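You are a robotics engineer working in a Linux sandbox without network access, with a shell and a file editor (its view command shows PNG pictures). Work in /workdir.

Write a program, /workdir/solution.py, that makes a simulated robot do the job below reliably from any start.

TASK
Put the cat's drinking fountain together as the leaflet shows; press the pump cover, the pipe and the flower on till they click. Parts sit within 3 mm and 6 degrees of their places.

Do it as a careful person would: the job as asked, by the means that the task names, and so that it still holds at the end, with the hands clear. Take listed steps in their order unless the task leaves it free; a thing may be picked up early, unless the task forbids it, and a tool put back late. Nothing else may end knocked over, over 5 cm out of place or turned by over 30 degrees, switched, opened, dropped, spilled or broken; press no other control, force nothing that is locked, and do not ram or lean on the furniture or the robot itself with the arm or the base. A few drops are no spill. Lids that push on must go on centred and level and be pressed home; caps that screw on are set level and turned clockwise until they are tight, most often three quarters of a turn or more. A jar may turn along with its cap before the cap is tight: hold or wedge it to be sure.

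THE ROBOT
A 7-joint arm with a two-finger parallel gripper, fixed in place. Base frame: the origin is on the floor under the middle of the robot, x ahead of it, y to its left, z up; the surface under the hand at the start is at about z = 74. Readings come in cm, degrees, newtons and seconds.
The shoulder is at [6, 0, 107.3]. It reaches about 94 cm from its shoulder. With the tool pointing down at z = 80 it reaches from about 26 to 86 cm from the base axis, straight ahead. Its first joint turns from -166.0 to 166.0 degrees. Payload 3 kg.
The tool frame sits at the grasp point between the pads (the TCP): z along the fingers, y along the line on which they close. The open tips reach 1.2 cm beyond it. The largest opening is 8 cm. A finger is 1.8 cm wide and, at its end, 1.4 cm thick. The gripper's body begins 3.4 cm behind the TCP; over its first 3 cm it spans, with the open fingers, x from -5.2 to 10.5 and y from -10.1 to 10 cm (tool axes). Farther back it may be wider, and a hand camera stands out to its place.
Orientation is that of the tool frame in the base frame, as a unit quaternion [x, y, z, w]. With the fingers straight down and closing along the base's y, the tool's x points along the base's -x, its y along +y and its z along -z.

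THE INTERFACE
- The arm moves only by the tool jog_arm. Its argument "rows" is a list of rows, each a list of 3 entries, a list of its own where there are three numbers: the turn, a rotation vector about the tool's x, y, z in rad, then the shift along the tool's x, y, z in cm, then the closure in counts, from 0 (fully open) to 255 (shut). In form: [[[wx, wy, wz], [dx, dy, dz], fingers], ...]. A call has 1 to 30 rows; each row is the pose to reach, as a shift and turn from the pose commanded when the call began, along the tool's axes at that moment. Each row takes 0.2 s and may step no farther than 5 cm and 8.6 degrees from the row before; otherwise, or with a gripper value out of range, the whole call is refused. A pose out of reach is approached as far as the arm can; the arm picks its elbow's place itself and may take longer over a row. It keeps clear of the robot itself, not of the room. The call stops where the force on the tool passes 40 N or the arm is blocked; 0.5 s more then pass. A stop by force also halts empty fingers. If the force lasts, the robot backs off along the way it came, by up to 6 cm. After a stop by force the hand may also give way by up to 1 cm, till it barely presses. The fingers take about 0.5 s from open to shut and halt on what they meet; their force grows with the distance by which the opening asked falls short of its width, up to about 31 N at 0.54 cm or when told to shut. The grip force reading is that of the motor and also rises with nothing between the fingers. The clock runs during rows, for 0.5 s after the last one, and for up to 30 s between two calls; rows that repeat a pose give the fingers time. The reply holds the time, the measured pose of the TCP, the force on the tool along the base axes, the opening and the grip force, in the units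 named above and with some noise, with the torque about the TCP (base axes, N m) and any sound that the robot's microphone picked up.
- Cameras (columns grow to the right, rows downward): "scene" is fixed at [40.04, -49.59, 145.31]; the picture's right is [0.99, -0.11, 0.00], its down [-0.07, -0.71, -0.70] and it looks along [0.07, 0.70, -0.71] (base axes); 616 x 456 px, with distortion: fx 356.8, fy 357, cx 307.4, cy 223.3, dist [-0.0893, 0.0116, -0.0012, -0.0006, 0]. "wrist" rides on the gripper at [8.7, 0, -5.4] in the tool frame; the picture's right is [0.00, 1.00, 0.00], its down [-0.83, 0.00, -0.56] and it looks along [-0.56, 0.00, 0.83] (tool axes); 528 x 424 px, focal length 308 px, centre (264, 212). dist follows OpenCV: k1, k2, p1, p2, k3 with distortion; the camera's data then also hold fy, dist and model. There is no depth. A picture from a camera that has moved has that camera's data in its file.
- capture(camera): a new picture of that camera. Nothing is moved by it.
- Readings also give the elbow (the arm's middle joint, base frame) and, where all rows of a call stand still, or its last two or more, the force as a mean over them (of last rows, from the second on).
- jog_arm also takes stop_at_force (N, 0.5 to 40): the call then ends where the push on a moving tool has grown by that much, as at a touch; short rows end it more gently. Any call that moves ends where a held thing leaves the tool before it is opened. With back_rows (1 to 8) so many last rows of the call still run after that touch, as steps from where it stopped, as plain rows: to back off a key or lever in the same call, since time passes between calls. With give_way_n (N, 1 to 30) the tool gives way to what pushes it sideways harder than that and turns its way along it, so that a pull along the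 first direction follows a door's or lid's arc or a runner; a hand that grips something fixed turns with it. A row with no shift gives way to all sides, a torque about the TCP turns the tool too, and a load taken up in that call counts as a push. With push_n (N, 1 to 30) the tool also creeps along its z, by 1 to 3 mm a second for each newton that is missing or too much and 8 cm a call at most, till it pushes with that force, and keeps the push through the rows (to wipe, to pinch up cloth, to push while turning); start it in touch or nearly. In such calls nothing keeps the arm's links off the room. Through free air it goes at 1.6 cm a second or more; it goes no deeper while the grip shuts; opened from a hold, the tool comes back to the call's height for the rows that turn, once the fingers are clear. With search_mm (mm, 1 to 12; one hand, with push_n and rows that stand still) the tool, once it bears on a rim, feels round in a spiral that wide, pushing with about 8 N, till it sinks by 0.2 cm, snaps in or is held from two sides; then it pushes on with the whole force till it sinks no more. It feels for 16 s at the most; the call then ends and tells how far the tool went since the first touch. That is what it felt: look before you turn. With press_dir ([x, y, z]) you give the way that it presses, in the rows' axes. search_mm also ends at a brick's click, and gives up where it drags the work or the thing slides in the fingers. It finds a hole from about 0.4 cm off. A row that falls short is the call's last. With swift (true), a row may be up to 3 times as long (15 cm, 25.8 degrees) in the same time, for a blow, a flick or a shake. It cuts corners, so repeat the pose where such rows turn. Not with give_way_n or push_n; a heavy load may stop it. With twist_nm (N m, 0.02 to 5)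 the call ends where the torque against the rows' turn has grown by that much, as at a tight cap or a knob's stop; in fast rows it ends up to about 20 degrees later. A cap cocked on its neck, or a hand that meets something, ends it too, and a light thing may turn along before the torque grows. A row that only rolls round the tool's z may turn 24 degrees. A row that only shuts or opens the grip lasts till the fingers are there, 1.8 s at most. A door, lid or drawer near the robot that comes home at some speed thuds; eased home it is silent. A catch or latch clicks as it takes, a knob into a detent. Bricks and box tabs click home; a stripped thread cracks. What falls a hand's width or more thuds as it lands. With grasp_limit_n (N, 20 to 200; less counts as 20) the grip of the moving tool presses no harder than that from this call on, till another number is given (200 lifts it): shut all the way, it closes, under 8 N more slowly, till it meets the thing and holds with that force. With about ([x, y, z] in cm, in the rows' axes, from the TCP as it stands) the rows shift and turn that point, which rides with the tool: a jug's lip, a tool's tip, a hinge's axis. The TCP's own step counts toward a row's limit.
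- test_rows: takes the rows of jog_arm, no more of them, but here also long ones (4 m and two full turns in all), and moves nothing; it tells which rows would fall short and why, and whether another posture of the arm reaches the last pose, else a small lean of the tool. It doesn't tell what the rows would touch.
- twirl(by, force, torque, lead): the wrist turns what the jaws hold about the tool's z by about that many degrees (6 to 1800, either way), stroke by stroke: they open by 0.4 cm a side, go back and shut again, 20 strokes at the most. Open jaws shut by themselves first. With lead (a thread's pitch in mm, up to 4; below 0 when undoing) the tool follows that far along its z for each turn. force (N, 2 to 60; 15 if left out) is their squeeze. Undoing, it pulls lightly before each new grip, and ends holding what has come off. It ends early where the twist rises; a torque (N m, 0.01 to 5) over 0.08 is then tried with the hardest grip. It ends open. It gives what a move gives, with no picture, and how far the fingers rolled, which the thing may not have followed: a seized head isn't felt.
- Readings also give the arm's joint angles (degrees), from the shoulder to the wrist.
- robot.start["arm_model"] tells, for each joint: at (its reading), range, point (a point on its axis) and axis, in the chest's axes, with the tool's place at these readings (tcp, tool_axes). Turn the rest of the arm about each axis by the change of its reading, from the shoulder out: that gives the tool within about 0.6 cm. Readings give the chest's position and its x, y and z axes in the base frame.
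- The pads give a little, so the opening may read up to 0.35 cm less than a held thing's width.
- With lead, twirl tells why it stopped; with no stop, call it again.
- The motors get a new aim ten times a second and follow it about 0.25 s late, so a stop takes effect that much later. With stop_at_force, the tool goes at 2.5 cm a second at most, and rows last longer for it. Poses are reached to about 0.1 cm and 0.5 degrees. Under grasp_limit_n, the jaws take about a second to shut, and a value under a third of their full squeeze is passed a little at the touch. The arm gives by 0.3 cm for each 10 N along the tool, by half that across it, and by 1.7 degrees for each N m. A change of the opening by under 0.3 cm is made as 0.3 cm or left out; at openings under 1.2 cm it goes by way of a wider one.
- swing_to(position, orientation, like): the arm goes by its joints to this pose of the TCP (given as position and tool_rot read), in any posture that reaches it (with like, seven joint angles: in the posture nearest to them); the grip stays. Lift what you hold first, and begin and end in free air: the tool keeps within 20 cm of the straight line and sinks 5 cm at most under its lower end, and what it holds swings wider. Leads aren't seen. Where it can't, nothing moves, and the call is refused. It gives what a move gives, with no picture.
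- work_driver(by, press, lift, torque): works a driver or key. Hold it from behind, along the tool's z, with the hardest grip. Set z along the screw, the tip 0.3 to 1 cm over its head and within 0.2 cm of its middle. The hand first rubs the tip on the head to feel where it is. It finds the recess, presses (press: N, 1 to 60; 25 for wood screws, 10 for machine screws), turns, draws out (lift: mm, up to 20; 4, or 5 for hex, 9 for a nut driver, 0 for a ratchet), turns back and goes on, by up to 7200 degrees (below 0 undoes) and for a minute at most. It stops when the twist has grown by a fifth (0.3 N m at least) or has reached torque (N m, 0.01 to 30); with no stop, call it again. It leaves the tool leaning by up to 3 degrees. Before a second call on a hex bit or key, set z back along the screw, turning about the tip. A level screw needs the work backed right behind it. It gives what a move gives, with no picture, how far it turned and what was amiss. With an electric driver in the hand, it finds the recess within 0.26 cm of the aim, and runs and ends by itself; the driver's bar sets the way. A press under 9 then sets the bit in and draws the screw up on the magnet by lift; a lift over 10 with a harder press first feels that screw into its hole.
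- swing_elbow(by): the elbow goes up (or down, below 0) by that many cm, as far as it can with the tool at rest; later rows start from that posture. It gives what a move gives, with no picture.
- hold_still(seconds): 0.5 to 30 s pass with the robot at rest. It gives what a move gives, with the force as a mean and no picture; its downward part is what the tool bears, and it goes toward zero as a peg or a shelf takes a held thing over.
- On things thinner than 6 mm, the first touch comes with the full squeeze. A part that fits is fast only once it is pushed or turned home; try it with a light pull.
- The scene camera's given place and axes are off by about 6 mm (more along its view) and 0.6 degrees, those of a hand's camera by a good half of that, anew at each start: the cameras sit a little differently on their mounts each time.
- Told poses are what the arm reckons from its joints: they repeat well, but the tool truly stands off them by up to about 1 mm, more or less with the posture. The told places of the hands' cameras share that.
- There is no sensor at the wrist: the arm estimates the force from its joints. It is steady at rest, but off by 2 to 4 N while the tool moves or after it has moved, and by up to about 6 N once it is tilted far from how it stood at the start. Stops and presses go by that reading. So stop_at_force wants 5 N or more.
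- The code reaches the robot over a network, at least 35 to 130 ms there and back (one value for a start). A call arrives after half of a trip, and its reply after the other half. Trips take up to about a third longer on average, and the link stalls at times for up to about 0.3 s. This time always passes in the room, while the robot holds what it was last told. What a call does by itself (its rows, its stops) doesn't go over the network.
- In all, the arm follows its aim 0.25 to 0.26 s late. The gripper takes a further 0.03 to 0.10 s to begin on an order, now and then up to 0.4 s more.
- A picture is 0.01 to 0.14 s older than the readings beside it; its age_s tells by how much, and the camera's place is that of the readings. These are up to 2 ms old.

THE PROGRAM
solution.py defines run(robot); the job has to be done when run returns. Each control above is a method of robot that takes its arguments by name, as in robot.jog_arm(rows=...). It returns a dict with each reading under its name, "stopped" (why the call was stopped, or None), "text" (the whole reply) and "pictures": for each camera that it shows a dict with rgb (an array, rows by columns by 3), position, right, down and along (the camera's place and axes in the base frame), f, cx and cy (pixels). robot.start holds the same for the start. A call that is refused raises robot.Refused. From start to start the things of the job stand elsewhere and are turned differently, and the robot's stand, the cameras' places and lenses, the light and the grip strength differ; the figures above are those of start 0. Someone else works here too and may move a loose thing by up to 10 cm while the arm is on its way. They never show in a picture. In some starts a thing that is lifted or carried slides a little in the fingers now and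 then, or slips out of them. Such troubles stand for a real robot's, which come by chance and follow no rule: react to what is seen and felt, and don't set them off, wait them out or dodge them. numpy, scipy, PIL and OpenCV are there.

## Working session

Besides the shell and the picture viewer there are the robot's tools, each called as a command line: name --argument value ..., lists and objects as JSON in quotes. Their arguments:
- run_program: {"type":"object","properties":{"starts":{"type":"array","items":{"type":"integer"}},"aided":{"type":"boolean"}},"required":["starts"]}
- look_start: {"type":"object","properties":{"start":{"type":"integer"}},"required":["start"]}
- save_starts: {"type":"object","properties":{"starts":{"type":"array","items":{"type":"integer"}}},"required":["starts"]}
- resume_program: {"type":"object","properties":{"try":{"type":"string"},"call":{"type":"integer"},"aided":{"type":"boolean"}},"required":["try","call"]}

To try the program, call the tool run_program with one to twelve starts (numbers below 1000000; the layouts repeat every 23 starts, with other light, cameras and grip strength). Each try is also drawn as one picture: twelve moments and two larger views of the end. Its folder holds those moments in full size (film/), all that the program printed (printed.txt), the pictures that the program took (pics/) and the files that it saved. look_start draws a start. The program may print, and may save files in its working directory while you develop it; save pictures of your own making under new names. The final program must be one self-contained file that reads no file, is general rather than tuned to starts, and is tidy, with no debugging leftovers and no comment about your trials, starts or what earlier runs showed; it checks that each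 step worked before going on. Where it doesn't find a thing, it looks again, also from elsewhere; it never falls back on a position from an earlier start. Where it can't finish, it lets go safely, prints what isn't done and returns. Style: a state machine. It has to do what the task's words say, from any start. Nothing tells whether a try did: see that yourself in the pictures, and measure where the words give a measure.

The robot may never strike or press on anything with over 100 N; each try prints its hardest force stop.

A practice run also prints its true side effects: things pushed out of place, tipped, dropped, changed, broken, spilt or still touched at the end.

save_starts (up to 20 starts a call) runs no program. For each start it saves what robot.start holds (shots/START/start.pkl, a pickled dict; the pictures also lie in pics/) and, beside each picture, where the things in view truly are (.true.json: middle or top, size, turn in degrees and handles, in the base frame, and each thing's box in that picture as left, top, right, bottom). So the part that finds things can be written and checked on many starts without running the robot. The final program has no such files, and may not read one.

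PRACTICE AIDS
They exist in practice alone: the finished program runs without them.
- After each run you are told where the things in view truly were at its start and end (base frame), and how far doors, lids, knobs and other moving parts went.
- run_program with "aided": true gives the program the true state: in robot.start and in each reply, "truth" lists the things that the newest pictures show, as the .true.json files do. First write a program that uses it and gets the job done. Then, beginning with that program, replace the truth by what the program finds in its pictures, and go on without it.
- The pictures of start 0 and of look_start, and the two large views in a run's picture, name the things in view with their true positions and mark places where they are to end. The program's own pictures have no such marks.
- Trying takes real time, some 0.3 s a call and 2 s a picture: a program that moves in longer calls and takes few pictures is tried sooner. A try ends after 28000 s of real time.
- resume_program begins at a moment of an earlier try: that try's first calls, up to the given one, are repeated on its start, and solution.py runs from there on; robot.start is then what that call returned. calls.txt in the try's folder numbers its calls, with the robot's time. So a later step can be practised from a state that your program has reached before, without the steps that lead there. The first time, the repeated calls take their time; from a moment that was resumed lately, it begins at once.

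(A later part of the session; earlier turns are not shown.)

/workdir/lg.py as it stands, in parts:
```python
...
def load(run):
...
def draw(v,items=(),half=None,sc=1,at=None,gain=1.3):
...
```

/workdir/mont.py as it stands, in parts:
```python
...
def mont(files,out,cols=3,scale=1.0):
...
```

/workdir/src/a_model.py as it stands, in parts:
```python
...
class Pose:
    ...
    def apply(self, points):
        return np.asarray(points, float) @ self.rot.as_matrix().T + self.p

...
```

```bash
cd /workdir && cat seg.sh; grep -n "ring" runs/029_start8/dev.txt | head -3; awk '/on_approach ring/{f=1} f{print} /on_search/{if(f)c++; if(c>0 && n++>0) exit}' runs/029_start8/dev.txt | cut -c1-230 | head -40; echo; awk '/on_approach ring/{f=1} f{print}' runs/029_start10/dev.txt | cut -c1-230 | head -60; echo;  awk '/on_approach ring/{f=1} f{print}' runs/029_start11/dev.txt | cut -c1-230 | head -30
```

```text
#!/bin/bash
# seg.sh run from to
python - "$@" <<'P'
import sys,re
run,a,b=sys.argv[1],int(sys.argv[2]),int(sys.argv[3]); n=0
for l in open(f'/workdir/runs/{run}/dev.txt'):
    m=re.search(r'#(\d+)|^\s+\[(\d+)\]',l)
    if m: n=int(m.group(1) or m.group(2))
    l=l.replace("the force on the tool changed by as much as was asked","FORCE").replace("'stop_at_force'","saf"); l=re.sub(r"; the commanded.*| cpu\d+","",l); l=re.sub(r' +',' ',l)
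    if a<=n<=b: print(l.rstrip()[:170])
P
88:on_approach ring #162 t268 cpu15
89:  [164] on_find ring sup 0.91 d [-0.07 -0.02 -0.  ] tilt 0.0 tool [ 0.06  0.13 12.66] err [-0.01  0.02 -0.  ] ttilt 0
90:on_grasp ring #164 t272 cpu15 grasp [75.88 53.91 76.65 19.97  0.    0.  ] n0
on_approach ring #162 t268 cpu15
  [164] on_find ring sup 0.91 d [-0.07 -0.02 -0.  ] tilt 0.0 tool [ 0.06  0.13 12.66] err [-0.01  0.02 -0.  ] ttilt 0
on_grasp ring #164 t272 cpu15 grasp [75.88 53.91 76.65 19.97  0.    0.  ] n0
    #166 t277 {'stop_at_force': 8.0} [50.7, 61.3, 76.61] F[-0.3, -0.1, 3.0] gap 7.18 0.1 []
  [167] on_grasp ring sup 0.88 d [-0.02 -0.01  0.03] tilt 0.0 tool [0.03 0.05 2.6 ] err [-0.03  0.01  0.03] ttilt 0
  [170] fit_from ring sup 0.89 d [-0.05 -0.04  0.01] tilt 0.1 tool [0.08 0.03 2.59] err [-0.04 -0.03  0.1 ] ttilt 0
on_carry ring #170 t280 cpu15
  [176] fit_from ring sup 0.77 d [-0.06  0.02  0.02] tilt 0.3 tool [0.12 0.03 2.55] err [-0.03  0.03  0.13] ttilt 0
  [176] basin_shift basin sup 0.95 d [-0.02 -0.03 -0.  ] tilt 0.0 tool [ 0.08 -0.06 12.38] err [-0.    0.06 -0.  ] ttilt 0
on_insert ring #176 t295 cpu15
    #178 t298 {'stop_at_force': 8.0} [57.27, 14.17, 83.75] F[-0.4, 0.8, 3.0] gap 4.88 0.9 []
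  [179] fit_from ring sup 0.82 d [-0.02  0.03 -0.03] tilt 0.2 tool [0.13 0.04 2.56] err [-0.05  0.05  0.09] ttilt 0
    #183 t305 {'stop_at_force': 6.0} [57.21, 14.24, 82.19] F[-1.2, -0.5, 1.7] gap 4.88 0.8 []
    #185 t309 {'stop_at_force': 12.0} [57.23, 14.23, 81.05] F[-0.4, -0.1, 2.0] gap 5.38 0.3 ["stopped in row 10: the force on the tool changed by as much as was asked; the commanded pose now lies on the row's line, as far along as
    #186 t311 {'stop_at_force': 18.0} [57.31, 14.24, 81.01] F[-1.0, -2.1, 7.3] gap 5.38 0.0 ["stopped in row 7: the force on the tool changed by as much as was asked; the commanded pose now lies on the row's line, as far along as 
ring: the part does not go in
on_recover ring #186 t311 cpu15
on_set_down ring #188 t314 cpu15
  [194] fit_from ring sup 0.10 d [0.25 0.02 0.15] tilt 0.9 tool [-0.15  0.04  2.39] err [-6.88 47.85  1.73] ttilt 0
  [194] fit_from ring sup 0.19 d [ 1.02 -0.18  0.7 ] tilt 2.0 tool [-0.94 -0.09  1.85] err [-6.1  47.7   2.28] ttilt 0
  [194] fit_from ring sup 0.13 d [ 1.06 -0.1   0.29] tilt 10.5 tool [-1.32 -0.    2.25] err [-5.9  47.75  1.86] ttilt 0
  [194] fit_from ring sup 0.19 d [ 1.36 -0.07  1.07] tilt 7.3 tool [-0.91  0.05  1.45] err [-5.97 47.77  2.67] ttilt 0
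  [194] fit_from ring sup 0.10 d [ 0.34 -0.03  0.02] tilt 18.0 tool [-1.03 -0.    2.43] err [-6.33 47.7   1.64] ttilt 0
  [194] fit_from ring sup 0.32 d [ 0.9  -0.01  1.19] tilt 17.6 tool [-0.02  0.07  1.2 ] err [-6.67 47.87  2.87] ttilt 0
    #197 t336 {'stop_at_force': 6.0} [50.04, 62.03, 76.51] F[-0.7, -0.3, 1.2] gap 0.0 31.7 []
  [202] basin_shift basin sup 0.94 d [-0.02 -0.01 -0.  ] tilt 0.0 tool [ 3.64 -0.07 13.95] err [-0.01  0.08 -0.  ] ttilt 0
on_approach ring #202 t345 cpu16
  [205] on_find ring sup 0.00 d [-0.31 -0.01  0.  ] tilt 0.0 tool [ 0.1   0.33 12.63] err [-7.44 47.9  -1.4 ] ttilt 0
  [205] recognise ring sup 0.00 d [6.39 3.93 2.8 ] tilt 90.0 tool [-5.93 -4.57  9.84] err [ 0.33 52.11  0.3 ] ttilt 0
on_search ring #205 t351 cpu16
  [207] recognise ring sup 0.40 d [4.17 1.43 2.8 ] tilt 90.0 tool [-13.81  22.17  16.91] err [-22.84  65.34   0.3 ] ttilt 0
  [207] recognise ring sup 0.22 d [6.44 2.58 2.8 ] tilt 90.0 tool [-27.07   9.69  14.75] err [-4.88 69.08  0.3 ] ttilt 0
  [209] on_find ring sup 0.09 d [-0.58  0.23 -0.  ] tilt 90.0 tool [-3.05 -0.35  9.08] err [-23.41  65.57   0.3 ] ttilt 0
  [209] recognise ring sup 0.13 d [-1.8   1.32  2.8 ] tilt 90.0 tool [-3.1   2.11  9.09] err [-24.66  67.76   0.3 ] ttilt 0
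    #211 t362 {'by': 30} [36.08, 75.65, 84.96] F[-1.0, -0.5, 1.7] gap 8.0 0.1 ['out of reach, approached as far as the arm can: row 1']
  [212] on_find ring sup 0.31 d [ 0.71  0.53 -0.  ] tilt 90.0 tool [-2.34 -1.86  8.83] err [-22.09  65.72   0.3 ] ttilt 0
  [212] recognise ring sup 0.12 d [1.25 1.25 2.8 ] tilt 90.0 tool [-3.01 -1.59  8.97] err [-20.62  66.07   0.3 ] ttilt 0
  [215] recognise ring sup 0.27 d [-0.8  -0.66  2.8 ] tilt 90.0 tool [-27.08  30.91  14.44] err [-40.43  35.07   0.3 ] ttilt 0
  [215] recognise ring sup 0.00 d [-3.25  1.72  0.  ] tilt 0.0 tool [-42.69  18.36  14.54] err [-46.06  53.18  -1.4 ] ttilt 0
  [217] on_find ring sup 0.08 d [-1.27 -1.22 -0.  ] tilt 90.0 tool [0.68 1.17 9.43] err [-41.75  33.86   0.3 ] ttilt 0

on_approach ring #122 t209 cpu13
  [124] on_find ring sup 0.95 d [ 0.07 -0.08  0.  ] tilt 0.0 tool [-0.12 -0.25 12.56] err [ 0.04 -0.04 -0.  ] ttilt 0
on_grasp ring #124 t212 cpu13 grasp [70.16 50.27 76.65  0.08  0.    0.  ] n0
    #126 t217 {'stop_at_force': 8.0} [50.83, 53.97, 76.67] F[1.0, 0.1, 0.1] gap 7.19 0.0 []
  [127] on_grasp ring sup 0.84 d [ 0.03 -0.02  0.02] tilt 0.0 tool [-0.01 -0.05  2.65] err [ 0.07 -0.05  0.02] ttilt 0
    #128 t218 {} [50.84, 53.98, 76.71] F[0.8, 0.2, 0.6] gap 4.66 1.2 ['stopped in row 3: the held thing left the tool; the commanded pose is now the measured one']
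  [131] fit_from ring sup 0.25 d [-0.28 -0.33  0.09] tilt 2.1 tool [0.42 0.01 2.56] err [-0.2  -0.44  2.31] ttilt 0
  [131] fit_from ring sup 0.57 d [-0.76 -0.88 -1.02] tilt 2.8 tool [1.16 0.03 3.67] err [-0.68 -0.97  1.2 ] ttilt 0
  [131] fit_from ring sup 0.38 d [-0.83 -1.03 -0.76] tilt 5.4 tool [ 0.95 -0.02  3.38] err [-0.64 -0.94  1.49] ttilt 0
  [131] fit_from ring sup 0.68 d [-0.62 -0.7  -1.13] tilt 5.9 tool [1.3  0.03 3.75] err [-0.73 -1.03  1.12] ttilt 0
  [131] fit_from ring sup 0.29 d [-0.79 -1.17 -0.98] tilt 20.8 tool [ 0.59 -0.14  3.49] err [-0.55 -0.9   1.31] ttilt 0
  [131] fit_from ring sup 0.46 d [-0.33 -0.35 -1.17] tilt 15.8 tool [1.3  0.02 3.69] err [-0.62 -0.89  1.14] ttilt 0
on_carry ring #131 t222 cpu13
  [137] fit_from ring sup 0.12 d [0.23 0.13 0.36] tilt 7.1 tool [1.04 0.02 3.38] err [  0.98 -31.84  10.1 ] ttilt 0
  [137] fit_from ring sup 0.15 d [0.82 0.44 0.39] tilt 5.4 tool [0.37 0.04 3.35] err [  1.53 -31.51  10.13] ttilt 0
  [137] fit_from ring sup 0.20 d [ 1.06  0.49 -0.15] tilt 2.6 tool [-0.4  -0.01  4.04] err [  2.12 -31.27   9.45] ttilt 0
  [137] fit_from ring sup 0.13 d [1.12 0.52 0.79] tilt 15.3 tool [ 0.57 -0.02  2.74] err [  1.52 -31.55  10.72] ttilt 0
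  [137] fit_from ring sup 0.16 d [0.98 0.42 1.24] tilt 10.7 tool [-0.98 -0.05  2.72] err [  2.53 -31.18  10.75] ttilt 0
  [137] fit_from ring sup 0.31 d [1.15 0.66 0.64] tilt 23.9 tool [1.07 0.09 2.52] err [  1.19 -31.63  10.88] ttilt 0
ring: the part is not to be seen in the fingers
on_recover ring #138 t235 cpu14
on_approach ring #139 t237 cpu14
on_search ring #139 t237 cpu14
  [141] basin_shift basin sup 0.95 d [ 0.03 -0.02 -0.  ] tilt 0.0 tool [ 3.5  -0.04 14.  ] err [-0.03 -0.13 -0.  ] ttilt 0
  [141] at_home ring sup 0.41 d [ 0.21  0.12 -0.61] tilt 0.0 tool [ 3.22 -0.05 13.22] err [  0.92 -31.93   0.79] ttilt 0
  [141] recognise ring sup 0.00 d [-5.83  1.01 -0.  ] tilt 0.0 tool [-0.79 12.37 13.98] err [ -0.87 -19.    -0.  ] ttilt 0
  [144] recognise ring sup 0.21 d [ 0.67 -0.66  2.8 ] tilt 90.0 tool [ 7.13 27.98 33.83] err [-61.82 -14.1    1.7 ] ttilt 0
  [144] recognise ring sup 0.89 d [-0.09  0.01  0.  ] tilt 0.0 tool [-23.31 -25.96  25.63] err [-0.04  0.05  0.  ] ttilt 0
  [144] recognise ring sup 0.13 d [-0.75  0.94  2.8 ] tilt 90.0 tool [-35.45  16.76  18.5 ] err [-35.38  26.27   1.7 ] ttilt 0
  [144] recognise ring sup 0.12 d [-1.57 -1.87  2.8 ] tilt 90.0 tool [-35.81  17.84  18.37] err [-36.34  26.63   1.7 ] ttilt 0
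  [144] recognise ring sup 0.37 d [ 0.54 -0.33  2.8 ] tilt 90.0 tool [-44.24   7.2   15.29] err [-25.44  31.67   1.7 ] ttilt 0
  [144] recognise ring sup 0.00 d [-0.47  2.55  0.  ] tilt 0.0 tool [-47.93  21.33  17.01] err [-37.1   39.34   0.  ] ttilt 0
  [146] on_find ring sup 0.94 d [ 0.08 -0.13  0.  ] tilt 0.0 tool [-2.25 -0.08 11.9 ] err [ 0.04 -0.08  0.  ] ttilt 0
on_approach ring #146 t252 cpu16
  [148] on_find ring sup 0.93 d [-0.02 -0.03  0.  ] tilt 0.0 tool [ 0.01  0.06 12.69] err [ 0.02 -0.11  0.  ] ttilt 0
on_grasp ring #148 t253 cpu17 grasp [70.17 50.3  76.65  0.    0.    0.  ] n0
    #150 t258 {'stop_at_force': 8.0} [50.78, 53.96, 76.62] F[0.0, -0.2, 0.7] gap 7.21 0.1 []
  [154] on_grasp ring sup 0.86 d [-0.01 -0.01  0.  ] tilt 0.0 tool [-0.04 -0.03  2.69] err [ 0.01 -0.12  0.  ] ttilt 0
  [157] fit_from ring sup 0.82 d [-0.15 -0.19  0.13] tilt 0.5 tool [ 0.21 -0.01  2.57] err [-0.07 -0.31  0.21] ttilt 0
on_carry ring #157 t265 cpu17
  [162] fit_from ring sup 0.77 d [-0.02 -0.04 -0.33] tilt 1.2 tool [ 0.2  -0.03  2.86] err [-0.18 -0.15  0.23] ttilt 1
  [162] basin_shift basin sup 0.93 d [-0.02  0.03  0.  ] tilt 0.0 tool [ 0.    0.08 12.59] err [-0.05 -0.11  0.  ] ttilt 0
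on_insert ring #162 t274 cpu17
    #164 t278 {'stop_at_force': 8.0} [51.48, 22.02, 84.2] F[-0.1, 1.2, 1.5] gap 4.69 0.1 []
  [165] fit_from ring sup 0.15 d [0.25 0.02 0.2 ] tilt 3.6 tool [-0.03 -0.1   2.65] err [-0.46  0.92  3.16] ttilt 44
  [165] fit_from ring sup 0.13 d [0.7  0.29 1.31] tilt 1.1 tool [-0.55 -0.04  1.54] err [0.02 1.14 4.27] ttilt 44
  [165] fit_from ring sup 0.16 d [0.9  0.44 1.05] tilt 9.0 tool [-1.19  0.    1.8 ] err [0.4  1.38 4.  ] ttilt 44
  [165] fit_from ring sup 0.24 d [-1.09 -0.54 -1.28] tilt 10.3 tool [ 1.81 -0.01  4.08] err [-1.95  0.16  1.72] ttilt 44
  [165] fit_from ring sup 0.16 d [-1.18 -0.67 -0.51] tilt 18.5 tool [ 0.66 -0.08  3.29] err [-1.41  0.47  2.47] ttilt 44
  [165] fit_from ring sup 0.18 d [-0.55 -0.33 -0.45] tilt 13.9 tool [ 1.71 -0.05  3.11] err [-1.79  0.23  2.68] ttilt 44
ring: the part is not to be seen in the fingers
on_recover ring #166 t280 cpu17
on_approach ring #167 t282 cpu17
on_search ring #167 t282 cpu17
  [169] basin_shift basin sup 0.94 d [-0.03  0.02 -0.  ] tilt 0.0 tool [ 3.44  0.06 14.04] err [-0.06 -0.12 -0.  ] ttilt 0
  [169] at_home ring sup 0.26 d [ 0.64 -0.44 -0.28] tilt 0.0 tool [ 3.03 -0.65 12.92] err [-0.07  0.43 -3.18] ttilt 46
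  [169] recognise ring sup 0.00 d [ 1.82 -3.06  0.  ] tilt 0.0 tool [  1.28 -20.08  14.08] err [  9.96 -16.31  -4.3 ] ttilt 46
  [169] recognise ring sup 0.07 d [-0.72 -3.35  2.8 ] tilt 90.0 tool [ 1.6   5.55 11.21] err [-1.26  7.71 -2.6 ] ttilt 46
  [169] recognise ring sup 0.09 d [-4.43 -1.56  2.8 ] tilt 90.0 tool [-2.14  0.24 11.22] err [ 3.09  3.39 -2.6 ] ttilt 46
  [172] recognise ring sup 0.19 d [-0.54 -2.64  2.8 ] tilt 90.0 tool [ 9.3  28.49 34.41] err [-63.02  18.52  -2.6 ] ttilt 46

on_approach ring #152 t271 cpu51
  [154] on_find ring sup 0.96 d [-0.06  0.69  0.  ] tilt 0.0 tool [-0.14  0.68 12.77] err [0.04 0.14 0.  ] ttilt 0
on_approach ring #154 t274 cpu51
  [156] on_find ring sup 0.94 d [-0.01 -0.03  0.  ] tilt 0.0 tool [ 0.03  0.02 12.65] err [0.03 0.11 0.  ] ttilt 0
on_grasp ring #156 t275 cpu51 grasp [39.92 11.42 76.65  0.04  0.    0.  ] n0
    #158 t280 {'stop_at_force': 8.0} [45.12, 7.91, 76.63] F[-0.3, 0.7, 0.1] gap 7.18 0.1 []
  [159] on_grasp ring sup 0.90 d [0.02 0.02 0.01] tilt 0.0 tool [-0.03  0.01  2.62] err [0.05 0.12 0.01] ttilt 0
    #160 t282 {} [45.12, 7.89, 76.7] F[0.8, 1.4, 1.7] gap 4.98 2.7 ['stopped in row 3: the held thing left the tool; the commanded pose is now the measured one']
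    #161 t282 {} [45.12, 7.89, 76.7] F[0.6, 1.4, 1.9] gap 4.86 1.7 ['stopped in row 2: the held thing left the tool; the commanded pose is now the measured one']
  [163] fit_from ring sup 0.87 d [-0.02 -0.03 -0.08] tilt 0.3 tool [-0.01 -0.02  2.7 ] err [0.01 0.07 0.04] ttilt 0
on_carry ring #163 t284 cpu51
  [170] fit_from ring sup 0.85 d [-0.   -0.02 -0.  ] tilt 0.3 tool [-0.02 -0.02  2.7 ] err [ 0.08  0.09 -0.  ] ttilt 0
  [170] basin_shift basin sup 0.96 d [ 0.    0.03 -0.  ] tilt 0.0 tool [ 0.04 -0.01 12.5 ] err [ 0.08  0.07 -0.  ] ttilt 0
on_insert ring #170 t296 cpu52
    #172 t300 {'stop_at_force': 8.0} [57.18, -18.96, 83.92] F[0.8, 0.5, 0.6] gap 4.86 0.9 []
  [173] fit_from ring sup 0.82 d [-0.01 -0.02  0.01] tilt 0.1 tool [-0.01 -0.02  2.69] err [0.04 0.1  0.03] ttilt 0
    #177 t306 {'stop_at_force': 6.0} [57.13, -19.03, 82.24] F[0.2, 0.3, -0.6] gap 4.86 1.4 []
    #179 t310 {'stop_at_force': 12.0} [57.22, -19.05, 81.07] F[-1.6, 1.2, 1.7] gap 5.36 0.8 ["stopped in row 11: the force on the tool changed by as much as was asked; the commanded pose now lies on the row's line, as far along as
    #180 t312 {'stop_at_force': 18.0} [57.2, -19.03, 81.03] F[0.0, 0.8, 3.9] gap 5.36 0.6 ["stopped in row 6: the force on the tool changed by as much as was asked; the commanded pose now lies on the row's line, as far along as th
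ring: the part does not go in
on_recover ring #180 t312 cpu52
on_set_down ring #181 t315 cpu52
  [186] fit_from ring sup 0.15 d [0.2  0.05 0.33] tilt 0.4 tool [-0.21  0.01  2.37] err [-10.76  27.34  -1.03] ttilt 19
  [186] fit_from ring sup 0.18 d [ 0.86  0.19 -0.06] tilt 1.3 tool [-0.89  0.02  2.75] err [-10.09  27.51  -1.41] ttilt 19
  [186] fit_from ring sup 0.17 d [0.12 0.01 0.03] tilt 5.5 tool [-0.5  -0.01  2.64] err [-10.57  27.37  -1.3 ] ttilt 19
  [186] fit_from ring sup 0.22 d [0.89 0.25 0.79] tilt 8.3 tool [-0.55  0.07  1.88] err [-10.27  27.5   -0.55] ttilt 19
  [186] fit_from ring sup 0.14 d [ 1.06  0.12 -0.81] tilt 15.1 tool [-1.9  -0.08  3.37] err [-9.35 27.48 -2.07] ttilt 19
  [186] fit_from ring sup 0.24 d [0.89 0.18 0.93] tilt 18.2 tool [-0.08  0.01  1.63] err [-10.54  27.38  -0.34] ttilt 19
    #189 t333 {'stop_at_force': 6.0} [46.05, 8.0, 76.68] F[-0.3, 2.3, 1.8] gap 0.0 30.0 []
  [194] basin_shift basin sup 0.93 d [ 0.02 -0.01 -0.  ] tilt 0.0 tool [ 3.6   0.02 14.02] err [ 0.1   0.03 -0.  ] ttilt 0
```

```bash
cd /workdir && cat lg.py mont.py mkres.py; diff /tmp/src_b/e_job.py src/e_job.py | head -150
```

```text
import pickle,sys,time
exec(''.join(open(f'/workdir/src/{f}.py').read() for f in ('a_model','b_vision','c_arm','d_plan','e_job')))
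from mont import mont
np.set_printoptions(precision=2,suppress=True,linewidth=200)
def P(t): return None if t is None else Pose(np.array(t[0]),Rot.from_quat(t[1]))
KIND={'spout':'flower'}
def kind(t): n=t['name'].split()[-1]; return KIND.get(n,n)
def load(run):
    L=pickle.load(open(f'/workdir/runs/{run}/log.pkl','rb')); V={}
    last=[e for e in L if e[0]=='state'][-1][3]
    for e in L:
        if e[0]=='view':
            d=e[2]; v=View(cv2.imdecode(d['rgb'],1),P(d['cam']),d['f'],d['c'],P(d['tool']),d['gap'],last['white'],last['hue'])
            v.truth=d['truth']; v.n=e[1]; v.state=d['state']; v.step=d['step']; v.held=P(d['held'])
            v.world=World(); v.world.poses={k:P(p) for k,p in d['world'].items()}; V[e[1]]=v
    return L,V
def draw(v,items=(),half=None,sc=1,at=None,gain=1.3):
    im=np.ascontiguousarray(v.rgb[:,:,::-1]); im=(255*(im/255.)**(1/gain)).astype(np.uint8)
    if half:
        u,w=v.project(np.array(at,float)); M=np.array([[-sc,0,(u+half)*sc],[0,-sc,(w+half)*sc]],float); size=(int(2*half*sc),)*2
    else: M=np.array([[-sc,0,527*sc],[0,-sc,423*sc]],float); size=(int(528*sc),int(424*sc))
    im=cv2.warpAffine(im,M,size,flags=cv2.INTER_CUBIC)
    for k,pose,*bl in items:
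        s=SHAPES[k]; Q,_=outline(v,s,pose,bl[0] if bl else ())
        if s.dots: Q=np.vstack([Q,*s.dots])
        for q in v.project(pose.apply(Q))@M[:,:2].T+M[:,2]: cv2.circle(im,tuple(np.round(q*8).astype(int)),8,(0,0,255),-1,cv2.LINE_AA,3)
    cv2.putText(im,str(v.n),(4,14),0,0.5,(255,255,0),1)
    return im
def tr(v,k): return next((t for t in v.truth if kind(t)==k),None)
class FakeArm:
    def __init__(s,v): s.pose=v.tool; s.stance=Stance.of(v.tool); s.gap=v.gap
def job_at(L,V,n,state=None):
    S=[e for e in L if e[0]=='state' and e[2]==n and (state is None or e[1]==state)][0][3]
    v=V[max(k for k in V if k<=n)]
    j=Job.__new__(Job); j.arm=FakeArm(v); j.world=World({k:P(p) for k,p in S['world'].items()}); j.held=P(S['held']); j.placed=S['placed']
    j.part=next(p for p in PARTS if p.name==v.step); j.last_place=v.tool.p
    j.eye=Eye(j.arm); j.eye.mount=P(S['mount']); return j
def ortho(v,z=TABLE,sc=4,img=None):
    X,Y=np.meshgrid(np.arange(105,10,-1/sc),np.arange(90,-90,-1/sc),indexing='ij')
    uv=v.project(np.dstack([X,Y,0*X+z])).astype(np.float32)
    return cv2.remap(v.rgb[:,:,::-1].copy() if img is None else img,uv[...,0],uv[...,1],cv2.INTER_LINEAR)
def opx(p,sc=4): return (int((90-p[1])*sc),int((105-p[0])*sc))
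import sys,cv2,numpy as np
def mont(files,out,cols=3,scale=1.0):
    ims=[cv2.imread(f) if isinstance(f,str) else f for f in files]
    ims=[cv2.resize(i,None,fx=scale,fy=scale,interpolation=cv2.INTER_CUBIC if scale>1 else cv2.INTER_AREA) if scale!=1 else i for i in ims]
    h=max(i.shape[0] for i in ims); w=max(i.shape[1] for i in ims)
    rows=(len(ims)+cols-1)//cols
    M=np.zeros((rows*h,cols*w,3),np.uint8)
    for k,i in enumerate(ims):
        M[k//cols*h:k//cols*h+i.shape[0],k%cols*w:k%cols*w+i.shape[1]]=i
    cv2.imwrite(out,M)
if __name__=='__main__':
    mont(sys.argv[4:],sys.argv[1],int(sys.argv[2]),float(sys.argv[3]))
"""mkres.py run call [state] : writes x0.py, which restores the job's state at that call (a state boundary)."""
from lg import *
run,n=sys.argv[1],int(sys.argv[2]); L,V=load(run)
e=[e for e in L if e[0]=='state' and e[2]==n][-1]; S=e[3]
sv=[v for v in V.values() if v.state=='on_survey']; w=[v for v in V.values() if v.state=='on_calibrate'][-1].world
S=dict(S,spots=np.array(find_table(sv,[p.p for p in w.poses.values()]),np.int8))
open('x0.py','w').write(f'''
_S = pickle.loads({pickle.dumps(S)!r})
def _P(t): return None if t is None else Pose(np.array(t[0]), Rot.from_quat(t[1]))
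def _restore(j):
    j.world = World({{k: _P(p) for k, p in _S['world'].items()}}); j.placed = list(_S['placed']); j.spots = list(_S['spots'].astype(float))
    j.eye.mount = _P(_S['mount']); j.eye.told_mounts = [0] * 10; j.eye.correction = _P(_S['corr']); j.eye.white = _S['white']; j.eye.table_hue = _S['hue']
    j.arm.counts = _S['counts']; j.eye.memory = [j.look_at_basin()]
    return State.NEXT
Job.on_survey = _restore
''')
print(e[1],S['placed'])
9a10,11
> FOAM_GRIP = 0.87     # the share of its width to which foam is squeezed
> COVER_SHOULDER = 5.3   # from this height down the foam ring has to be round
19a22
>     DRAG = auto()
184,185c187,198
<     def inspect(self, place):
<         """Looks from close by for the part at a place; returns its pose or None."""
---
>     def locate(self, view, pose):
>         """Measures the part at or near a pose; returns its pose or None."""
>         shape, blockers = self.part.shape, self.blockers(view, self.part.name)
>         fit = confirm(view, shape, pose, 1.2, blockers)
>         if fit.support < 0.6:
>             other = recognise(view, shape, self.world.without(self.part.name).floor(pose.apply(shape.middle)), blockers)
>             fit = other if other.support > fit.support + 0.08 else fit
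>         return fit.pose if fit.support > 0.4 else None
> 
>     def inspect(self, pose):
>         """Looks from close by at what seemed to be the part; returns its pose or None."""
>         place = self.world.floor(pose.apply(self.part.shape.middle))
189,191c202,204
<             fit = recognise(view, self.part.shape, self.world.floor(place), self.blockers(view))
<             if fit.support > 0.4:
<                 return fit.pose
---
>             found = self.locate(view, pose.shifted(self.world.floor(place) - place))
>             if found is not None:
>                 return found
214c227
<     def look_at_basin(self, twist=0.0):
---
>     def look_at_basin(self):
217c230,232
<             basin = self.world.poses['basin']
---
>             basin, twist = self.world.poses['basin'], 0.0
>             if self.due.kind == 'filter':
>                 twist = wrap(self.world.poses['tray'].yaw + 90 - azimuth(basin.p), 180)
232a248,255
>     def at_home(self, view, home, support):
>         """The pose of the due part if a view of the basin shows it in its place, else None."""
>         part = self.due
>         freedom = FREE if part.wide else (1.0, 0.3, 0.001) if part.soft else FLAT
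>         fit = measure([view], part.shape, home, freedom, 0.4, self.blockers(view, part.name))
>         there = fit.support > support and np.linalg.norm(fit.pose.p - home.p) < 0.36 and fit.pose.tilt < 4
>         return fit.pose if there else None
> 
240a264,265
>         if self.part.soft:
>             view = replace(view, squash=view.gap / self.grasp.width)
252a278
>             self.arm.grip(0.0)
254,255c280,281
<         seen = view.tool.inv() * fit.pose
<         shift = (seen.apply(shape.middle) - expected.apply(shape.middle)) * [1, 0, 1]
---
>         seen = squared(view.tool.inv() * fit.pose, shape)
>         shift = seen.apply(shape.middle) - expected.apply(shape.middle)
276c302
<         """A loose part without which the hand could get at the one that is due."""
---
>         """A loose part without which the hand could get at the one that is due, or None."""
282c308
<         raise Trouble('the hand cannot get at the part')
---
>         return None
400c426
<         self.look_at_basin()
---
>         self.eye.memory = [*self.survey_views, self.look_at_basin()]
411c437
<         """Looks for a lost part round its last place, then over the whole table."""
---
>         """Looks for a lost part in the basin if it was lost there, round its last place, then over the whole table."""
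414,415c440,449
<         nearby = () if near is None else self.views_of(at_height(near, TABLE), 30.0, 3)
<         for view in chain(nearby, *(self.sweep(*sweep) for sweep in SWEEPS)):
---
>         views = chain(() if near is None else self.views_of(at_height(near, TABLE), 30.0, 3),
>                       *(self.sweep(*sweep) for sweep in SWEEPS))
>         looks = ((view, TABLE) for view in views)
>         if near is not None and apart(near, self.world.poses['basin'].p) < 13:
>             view = self.look_at_basin()
>             if part is self.due and not part.clicks and self.at_home(view, Pose(self.home()), 0.55) is not None:
>                 self.world.poses[part.name] = Pose(self.home())
>                 return State.CHECK
>             looks = chain([(view, self.world.floor(self.world.poses['basin'].apply([5, 0, 0]))[2])], looks)
>         for view, level in looks:
417c451,452
<             fits = [recognise(view, shape, place, blockers) for place in strays(view, shape, blockers)]
---
>             fits = [recognise(view, shape, self.world.floor(place), blockers)
>                     for place in strays(view, shape, blockers, level)]
419c454
<                 place = at_height(fit.pose.apply(shape.middle), TABLE)
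---
>                 place = fit.pose.apply(shape.middle)
422c457
<                     pose = self.inspect(place)
---
>                     pose = self.inspect(fit.pose)
437,438c472,479
<         self.last_place = self.world.poses[part.name].p
<         grasp = plan_grasp(self.world.without(part.name), part, self.world.poses[part.name])
---
>         others, pose = self.world.without(part.name), self.world.poses[part.name]
>         self.last_place = pose.p
>         grasp = plan_grasp(others, part, pose)
>         if grasp is None and part is self.due:
>             self.part = self.in_the_way() or part
>             if self.part is not part:
>                 return State.APPROACH
>         grasp = grasp or plan_drag(others, part, pose)
440,441c481,482
<             self.part = self.in_the_way()
<             return State.APPROACH
---
>             del self.world.poses[part.name]
>             raise Trouble('the hand cannot get at the part')
444,451c485,486
<         view = self.eye.look()
<         blockers = self.blockers(view, part.name)
<         fit = confirm(view, part.shape, grasp.pose, 1.2, blockers)
<         if fit.support < 0.6:
<             place = self.world.without(part.name).floor(grasp.pose.apply(part.shape.middle))
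<             other = recognise(view, part.shape, place, blockers)
<             fit = other if other.support > fit.support + 0.08 else fit
<         if fit.support < 0.4:
---
>         pose = self.locate(self.eye.look(), grasp.pose)
>         if pose is None:
454,456c489,491
<         self.world.poses[part.name] = fit.pose
<         shift = fit.pose.apply(part.shape.middle) - grasp.pose.apply(part.shape.middle)
<         if np.linalg.norm(shift) > 0.6 or fit.pose.turned_from(grasp.pose) > 6:
---
>         self.world.poses[part.name] = pose
>         shift = pose.apply(part.shape.middle) - grasp.pose.apply(part.shape.middle)
>         if np.linalg.norm(shift) > 0.6 or pose.turned_from(grasp.pose) > 6:
458,459c493,505
<         self.grasp = replace(grasp, stance=grasp.stance.shifted(shift), pose=fit.pose)
<         return State.GRASP
---
>         self.grasp = replace(grasp, stance=grasp.stance.shifted(shift), pose=pose)
>         return State.GRASP if grasp.drag is None else State.DRAG
> 
>     def on_drag(self):
>         arm, stance, drag = self.arm, self.grasp.stance, self.grasp.drag
>         arm.grip(0.0)
```

```bash
cd /workdir && diff /tmp/src_b/e_job.py src/e_job.py | sed -n 150,260p; grep -n "ring" /tmp/src_b/d_plan.py; for r in 023_start0 023_start4 023_start7 024_start1 024_start2 024_start6 024_start8 024_start11 026_start9; do [ -f runs/$r/dev.txt ] && { echo $r; awk '/on_grasp ring #/{f=1} f{print} /on_next ring/{exit}' runs/$r/dev.txt | grep -v "fit_from\|basin_shift" | sed 's/the force on the tool changed by as much as was asked/FORCE/; s/; the commanded.*//' | cut -c1-150 | tail -9; }; done; ls runs
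```

```text
>         arm.grip(0.0)
>         arm.move(stance.shifted(1.5 * UP))
>         arm.lower(stance.shifted(-1.0 * UP), force=5.0)
>         way = [arm.pose.shifted(share * drag) for share in np.linspace(0, 1, 24)]
>         arm.jog(way, push_n=6, press_dir=arm.pose.rot.inv().apply(-UP).tolist())
>         arm.rise(3.0)
>         self.world.poses[self.part.name] = self.grasp.pose.shifted(drag)
>         return State.APPROACH
475,477c521,522
<         for gap in (grasp.width + 0.2, grasp.width - 0.3) if part.soft else (0.0,):
<             arm.grip(gap)
<         if not 0.8 < arm.gap < grasp.width + 0.3 or (not grasp.regrasps and arm.gap < grasp.width - 0.6):
---
>         arm.grip(FOAM_GRIP * grasp.width if part.soft else 0.0)
>         if not (0.8 if grasp.regrasps or part.soft else grasp.width - 0.6) < arm.gap < grasp.width + 0.3:
494c539
<         """Brings the part over its home and sees that the basin is still there."""
---
>         """Brings the part over its home and sees that the basin is still there, unless the part hides it."""
503c548
<         self.travel(hover.shifted(3.0 * part.wide * heading(hover.yaw)))
---
>         self.travel(hover)
506c551
<         shift = self.basin_shift(view)
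---
>         shift = np.zeros(3) if part.wide else self.basin_shift(view)
525c570,573
<         for force in (6.0, 9.0):
---
>         if part.soft:
>             arm.lower(self.aim(COVER_SHOULDER + 0.25))
>             arm.grip(part.width - 0.28)
>         for force in (12.0, 18.0) if part.soft else (6.0, 9.0):
546,554c594,600
<         twist = wrap(poses['tray'].yaw + 90 - azimuth(poses['basin'].p), 180) if part.kind == 'filter' else 0.0
<         view = self.look_at_basin(twist)
<         home, blockers = poses[part.name], self.blockers(view, part.name)
<         fit = measure([view], part.shape, home, FREE if part.shape.dots else FLAT, 0.4, blockers)
<         if fit.support < 0.4 or np.linalg.norm(fit.pose.p - home.p) > 0.27 or fit.pose.tilt > 4:
<             fit = measure([view], part.shape, home.shifted(0.5 * UP), (1.0, 0.5, 10.0), 1.5, blockers)
<             poses[part.name], self.last_place = fit.pose, home.p
<             if fit.support < 0.4:
<                 del poses[part.name]
---
>         view = self.look_at_basin()
>         pose = self.at_home(view, poses[part.name], 0.4)
>         if pose is None:
>             self.last_place = poses.pop(part.name).p
>             fit = measure([view], part.shape, Pose(self.last_place + 0.5 * UP), FREE, 1.5, self.blockers(view))
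>             if fit.support > 0.5:
>                 poses[part.name] = fit.pose
556c602
<         poses[part.name] = fit.pose
---
>         poses[part.name] = pose
560a607
>         self.eye.memory.append(self.look_at_basin() if part.kind == 'tray' else view)
35:    Part('ring', 'cover', 1.4, 6.5, 1.45, 5.6, 1.4, soft=True, reversible=True),
98:        twists = [(abs(skew) / 40, middle + wrap(bearing(pose.axis) + side + skew - azimuth(pose.p) - middle))
023_start0
  [168] on_grasp ring sup 0.90 d [-0.02  0.04  0.03] tilt 0.0 tool [-0.07 -0.02  2.64] err [-0.03 -0.04  0.03] ttilt 0
    #170 t295 {} [38.05, 51.21, 76.68] F[-0.1, 0.8, 3.2] gap 5.18 0.7 ['stopped in row 3: the held thing left the tool
on_carry ring #173 t298 cpu14
on_insert ring #178 t310 cpu14
    #180 t314 {'stop_at_force': 8.0} [54.53, 9.07, 83.82] F[1.4, 0.8, 2.8] gap 5.18 1.3 []
    #185 t324 {'stop_at_force': 6.0} [54.5, 9.09, 78.62] F[-0.6, 2.0, 1.0] gap 5.2 1.9 []
on_check ring #187 t327 cpu14
  [189] on_check ring sup 0.66 d [-0.05 -0.01  0.  ] tilt 0.0 tool [ 3.58 -0.07 12.61] err [ 0.04 -0.03  0.  ] ttilt 0
on_next ring #189 t328 cpu14
023_start4
  [126] on_grasp ring sup 0.87 d [-0.01  0.    0.02] tilt 0.0 tool [0.02 0.06 2.67] err [-0.03 -0.14  0.02] ttilt 0
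    #128 t204 {} [29.4, 42.86, 76.71] F[-1.0, 0.8, 1.6] gap 5.35 1.2 ['stopped in row 3: the held thing left the tool
on_carry ring #131 t207 cpu13
on_insert ring #137 t220 cpu13
    #139 t224 {'stop_at_force': 8.0} [61.49, 15.74, 83.9] F[-1.9, 0.3, 0.6] gap 5.31 0.1 []
    #144 t234 {'stop_at_force': 6.0} [61.45, 15.76, 78.58] F[-1.2, -0.2, 1.6] gap 5.31 1.0 []
on_check ring #146 t236 cpu13
  [148] on_check ring sup 0.90 d [ 0.07 -0.03  0.  ] tilt 0.0 tool [ 3.54  0.05 12.49] err [-0.06 -0.16  0.  ] ttilt 0
on_next ring #148 t238 cpu14
023_start7
  [129] on_grasp ring sup 0.89 d [-0.04 -0.03  0.04] tilt 0.0 tool [0.08 0.04 2.63] err [0.01 0.05 0.04] ttilt 0
    #131 t224 {} [73.7, 35.84, 76.68] F[-2.2, 1.2, -2.7] gap 5.28 0.9 ['stopped in row 3: the held thing left the tool
on_carry ring #134 t227 cpu14
on_insert ring #138 t237 cpu14
    #140 t240 {'stop_at_force': 8.0} [59.32, -6.22, 83.83] F[-1.3, -0.3, -0.9] gap 5.28 1.3 []
    #143 t248 {'stop_at_force': 6.0} [59.32, -6.19, 78.53] F[-0.5, 0.2, -1.1] gap 5.28 0.6 []
on_check ring #145 t251 cpu14
  [147] on_check ring sup 0.83 d [0.02 0.02 0.  ] tilt 0.0 tool [ 3.35  0.1  12.62] err [0.09 0.06 0.  ] ttilt 0
on_next ring #147 t253 cpu14
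024_start1
    #148 t250 {'stop_at_force': 8.0} [21.76, 45.08, 76.62] F[-0.7, 0.8, 0.0] gap 7.2 0.0 []
  [152] on_grasp ring sup 0.87 d [-0.04  0.01  0.02] tilt 0.0 tool [0.02 0.07 2.58] err [-0.04 -0.03  0.02] ttilt 0
on_carry ring #156 t258 cpu15
on_insert ring #162 t269 cpu15
    #164 t272 {'stop_at_force': 8.0} [52.14, 29.74, 83.81] F[-1.2, -0.7, 0.5] gap 5.29 0.8 []
    #169 t282 {'stop_at_force': 6.0} [52.17, 29.76, 78.56] F[-0.2, 0.1, -0.3] gap 5.31 0.9 []
on_check ring #171 t285 cpu15
  [173] on_check ring sup 0.73 d [ 0.05 -0.03 -0.  ] tilt 0.0 tool [ 3.41 -0.11 12.59] err [ 0.07 -0.01 -0.  ] ttilt 0
on_next ring #173 t286 cpu16
024_start2
  [137] on_grasp ring sup 0.88 d [ 0.01 -0.02  0.03] tilt 0.0 tool [ 0.07 -0.01  2.64] err [ 0.05 -0.03  0.03] ttilt 0
on_carry ring #141 t232 cpu12
on_insert ring #147 t245 cpu12
    #149 t249 {'stop_at_force': 8.0} [56.55, 20.29, 84.31] F[-1.5, 0.0, 2.0] gap 5.34 1.2 []
    #154 t259 {'stop_at_force': 6.0} [56.56, 20.35, 78.61] F[0.0, -1.4, 1.6] gap 5.3 0.8 []
    #155 t260 {'stop_at_force': 6.0} [56.56, 20.39, 78.53] F[-0.4, -0.2, 2.1] gap 5.34 0.7 []
on_check ring #157 t263 cpu13
  [159] on_check ring sup 0.82 d [0.   0.03 0.  ] tilt 0.0 tool [ 3.43 -0.01 12.61] err [-0.03 -0.05  0.  ] ttilt 0
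on_next ring #159 t265 cpu13
024_start6
  [154] on_grasp ring sup 0.87 d [-0.01  0.03  0.03] tilt 0.0 tool [-0.03 -0.02  2.65] err [0.05 0.06 0.03] ttilt 0
    #157 t264 {} [32.03, 57.99, 78.59] F[0.8, -0.3, 0.1] gap 5.33 0.7 ['stopped in row 4: the held thing left the tool
on_carry ring #159 t265 cpu12
on_insert ring #164 t277 cpu12
    #166 t281 {'stop_at_force': 8.0} [55.53, 26.43, 83.86] F[0.6, -0.1, -0.6] gap 5.33 0.5 []
    #169 t288 {'stop_at_force': 6.0} [55.61, 26.39, 78.58] F[-0.5, 1.0, -0.3] gap 5.36 2.4 []
on_check ring #171 t291 cpu12
  [173] on_check ring sup 0.69 d [-0.02 -0.02  0.  ] tilt 0.0 tool [ 3.52 -0.02 12.6 ] err [ 0.06 -0.04  0.  ] ttilt 0
on_next ring #173 t293 cpu12
024_start8
  [137] on_grasp ring sup 0.88 d [-0.   -0.02  0.03] tilt 0.0 tool [-0.   -0.03  2.71] err [-0.   -0.01  0.03] ttilt 0
    #139 t235 {} [50.64, 61.3, 76.72] F[-1.1, -0.9, 0.6] gap 5.26 1.6 ['stopped in row 3: the held thing left the tool
on_carry ring #142 t238 cpu13
on_insert ring #148 t253 cpu13
    #150 t256 {'stop_at_force': 8.0} [57.06, 14.07, 83.9] F[0.2, 0.5, 2.0] gap 5.26 1.5 []
    #155 t266 {'stop_at_force': 6.0} [57.06, 14.09, 78.55] F[-0.6, -0.7, 1.6] gap 5.26 0.6 []
on_check ring #157 t269 cpu13
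  [159] on_check ring sup 0.78 d [0.02 0.   0.  ] tilt 0.0 tool [ 3.56  0.03 12.61] err [0.03 0.04 0.  ] ttilt 0
on_next ring #159 t271 cpu14
024_start11
  [160] on_grasp ring sup 0.89 d [-0.02  0.04  0.01] tilt 0.0 tool [0.06 0.01 2.68] err [0.03 0.16 0.01] ttilt 0
    #163 t292 {} [45.13, 7.91, 78.81] F[-0.5, -0.9, -1.7] gap 5.32 0.4 ['stopped in row 6: the held thing left the tool
on_carry ring #165 t293 cpu53
on_insert ring #169 t301 cpu53
    #171 t305 {'stop_at_force': 8.0} [57.21, -18.97, 83.9] F[0.0, -2.1, 0.5] gap 5.32 0.9 []
    #174 t312 {'stop_at_force': 6.0} [57.19, -19.01, 78.51] F[-1.4, 0.3, -0.6] gap 5.32 0.7 []
on_check ring #176 t315 cpu53
  [178] on_check ring sup 0.80 d [-0.04  0.18  0.  ] tilt 0.0 tool [ 3.6   0.16 12.56] err [0.12 0.11 0.  ] ttilt 0
on_next ring #178 t317 cpu53
002_start1
003_start0
004_start0
005_start0
006_start0
006_start3
006_start4
006_start7
007_start0
007_start1
007_start10
007_start11
007_start2
007_start3
007_start4
007_start5
007_start6
007_start7
007_start8
007_start9
008_start5
009_start5
010_start5
011_start5
012_start5
013_start5
014_start5
015_start5
016_start0
017_start5
018_start5
019_start0
019_start5
019_start8
020_start0
020_start1
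020_start10
020_start3
021_start2
021_start4
021_start5
021_start6
021_start7
021_start8
022_start4
022_start5
023_start0
023_start4
023_start7
023_start8
024_start1
024_start10
024_start11
024_start2
024_start3
024_start6
024_start8
024_start9
025_start10
026_start9
027_start3
028_start10
028_start11
028_start23
028_start3
028_start6
028_start8
029_start10
029_start11
029_start8
```

```bash
cd /workdir && for r in runs/0{19,20,21,22,23,24,25,26}_*; do [ -f $r/dev.txt ] && { awk '/on_grasp ring #/{f=1} f{print} /on_next ring/{exit}' $r/dev.txt | grep "fit_from ring\|\] on_grasp ring\|ring:" | head -5 | sed -E 's/.*sup ([0-9.]+).*tool (\[[^]]*\]).*/\1 \2/' | tr '\n' ' ' | tr -s ' ' | sed "s|^|$r |"; echo; }; done | grep -v '^$'; awk '/on_grasp ring #/{f=1} f{print} /on_next ring/{exit}' runs/024_start10/dev.txt | head -14 | cut -c1-200
```

```text
runs/022_start5 ring: the fingers met something on the way down 0.84 [ 0.09 -0.03 2.6 ] ring: the part does not go in 0.85 [-0.06 -0.09 2.69] ring: the part does not go in 
runs/023_start0 0.88 [ 0.02 -0.03 2.63] 0.69 [-0.36 -0.02 2.94] 0.55 [-0.23 -0.04 2.85] 0.59 [-0.3 -0.03 2.89] ring: the part does not go in 
runs/023_start4 0.87 [0.02 0.06 2.67] 0.67 [-0.2 -0.01 2.86] 0.64 [-0.25 -0.01 2.87] 0.62 [-0.27 -0.01 2.88] 
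runs/023_start7 0.89 [0.08 0.04 2.63] 0.73 [-0.13 0. 2.78] 0.69 [-0.14 0. 2.79] 0.69 [-0.14 0. 2.78] 
runs/024_start1 0.87 [0.02 0.07 2.58] 0.81 [-0.11 -0.04 2.69] 0.82 [-0.12 -0.04 2.7 ] 0.78 [-0.13 -0.04 2.7 ] 
runs/024_start10 0.84 [ 0.05 -0.01 2.62] 0.83 [-0.05 0.01 2.72] 0.20 [-0.35 -0.07 2.78] 0.18 [-0.94 0.05 2.36] 0.18 [-1.48 -0.06 2.02] 
runs/024_start11 0.89 [0.06 0.01 2.68] 0.62 [-0.31 0.02 2.91] 0.60 [-0.34 0.01 2.92] 0.64 [-0.33 0.01 2.91] 
runs/024_start2 0.88 [ 0.07 -0.01 2.64] 0.85 [ 0.02 -0.01 2.74] 0.80 [0.02 0.01 3.13] 0.86 [0.03 0.01 3.12] 
runs/024_start3 0.85 [-0.03 0.01 2.66] 0.59 [-0.28 -0.02 2.88] 0.61 [-0.29 -0.02 2.89] 0.67 [-0.27 -0.02 2.86] 
runs/024_start6 0.86 [-0.04 -0.07 2.65] 0.63 [-0.42 -0. 2.96] 0.56 [-0.3 -0.04 2.87] 0.64 [-0.41 -0.01 2.93] ring: the part does not go in 
runs/024_start8 0.88 [-0. -0.03 2.71] 0.63 [-0.36 0.02 2.93] 0.61 [-0.3 0.03 2.89] 0.59 [-0.3 0.02 2.89] 
runs/024_start9 0.07 [0.11 0. 2.62] ring: the part is no longer between the fingers 0.80 [0.05 0.05 2.58] 0.72 [-0.1 -0. 2.72] 0.71 [-0.1 -0.01 2.72] 
on_grasp ring #123 t212 cpu15 grasp [66.61 55.02 76.65  0.02  0.    0.  ] n0
    #125 t216 {'stop_at_force': 8.0} [44.13, 54.54, 76.67] F[0.4, 0.0, 0.4] gap 7.19 0.0 []
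  [129] on_grasp ring sup 0.84 d [-0.03 -0.02  0.01] tilt 0.0 tool [ 0.05 -0.01  2.62] err [ 0.06 -0.05  0.01] ttilt 0
  [133] fit_from ring sup 0.83 d [ 0.04  0.09 -0.11] tilt 0.3 tool [-0.05  0.01  2.72] err [ 0.06 -0.05 -0.09] ttilt 0
on_carry ring #133 t225 cpu15
    #137 t235 {} [51.59, 22.06, 86.41] F[0.6, 1.3, 0.6] gap 5.29 0.1 ['heard: thud']
  [138] fit_from ring sup 0.20 d [ 0.29  0.06 -0.08] tilt 0.8 tool [-0.35 -0.07  2.78] err [0.44 0.04 8.22] ttilt 0
  [138] fit_from ring sup 0.18 d [0.76 0.43 0.35] tilt 0.3 tool [-0.94  0.05  2.36] err [0.93 0.41 8.64] ttilt 0
  [138] fit_from ring sup 0.18 d [0.96 0.41 0.65] tilt 9.3 tool [-1.48 -0.06  2.02] err [1.3  0.48 8.97] ttilt 0
  [138] fit_from ring sup 0.21 d [0.77 0.41 0.5 ] tilt 7.7 tool [-0.56  0.03  2.18] err [0.73 0.29 8.81] ttilt 0
  [138] fit_from ring sup 0.17 d [0.66 0.37 0.39] tilt 17.7 tool [-1.65  0.04  2.16] err [1.28 0.56 8.79] ttilt 0
  [138] fit_from ring sup 0.34 d [0.53 0.27 0.5 ] tilt 19.2 tool [0.18 0.01 2.09] err [0.27 0.05 8.85] ttilt 0
ring: the part is not to be seen in the fingers
on_recover ring #138 t235 cpu16
```

```bash
cd /workdir && cat > t20.py <<'E'
from lg import *
ims=[]
L,V=load('029_start10')
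for n in (127,131,154,157,162,165): ims.append(draw(V[n],half=110,sc=1.5,at=V[n].tool.apply([0,0,1.5])))
L,V=load('029_start11')
for n in (163,173,194): ims.append(draw(V[n],half=110,sc=1.5,at=V[n].tool.apply([0,0,1.5]) if n<190 else [57,-19,79]))
mont(ims,'/tmp/a.png',3)
E
python t20.py
```

```text
(no output)
```

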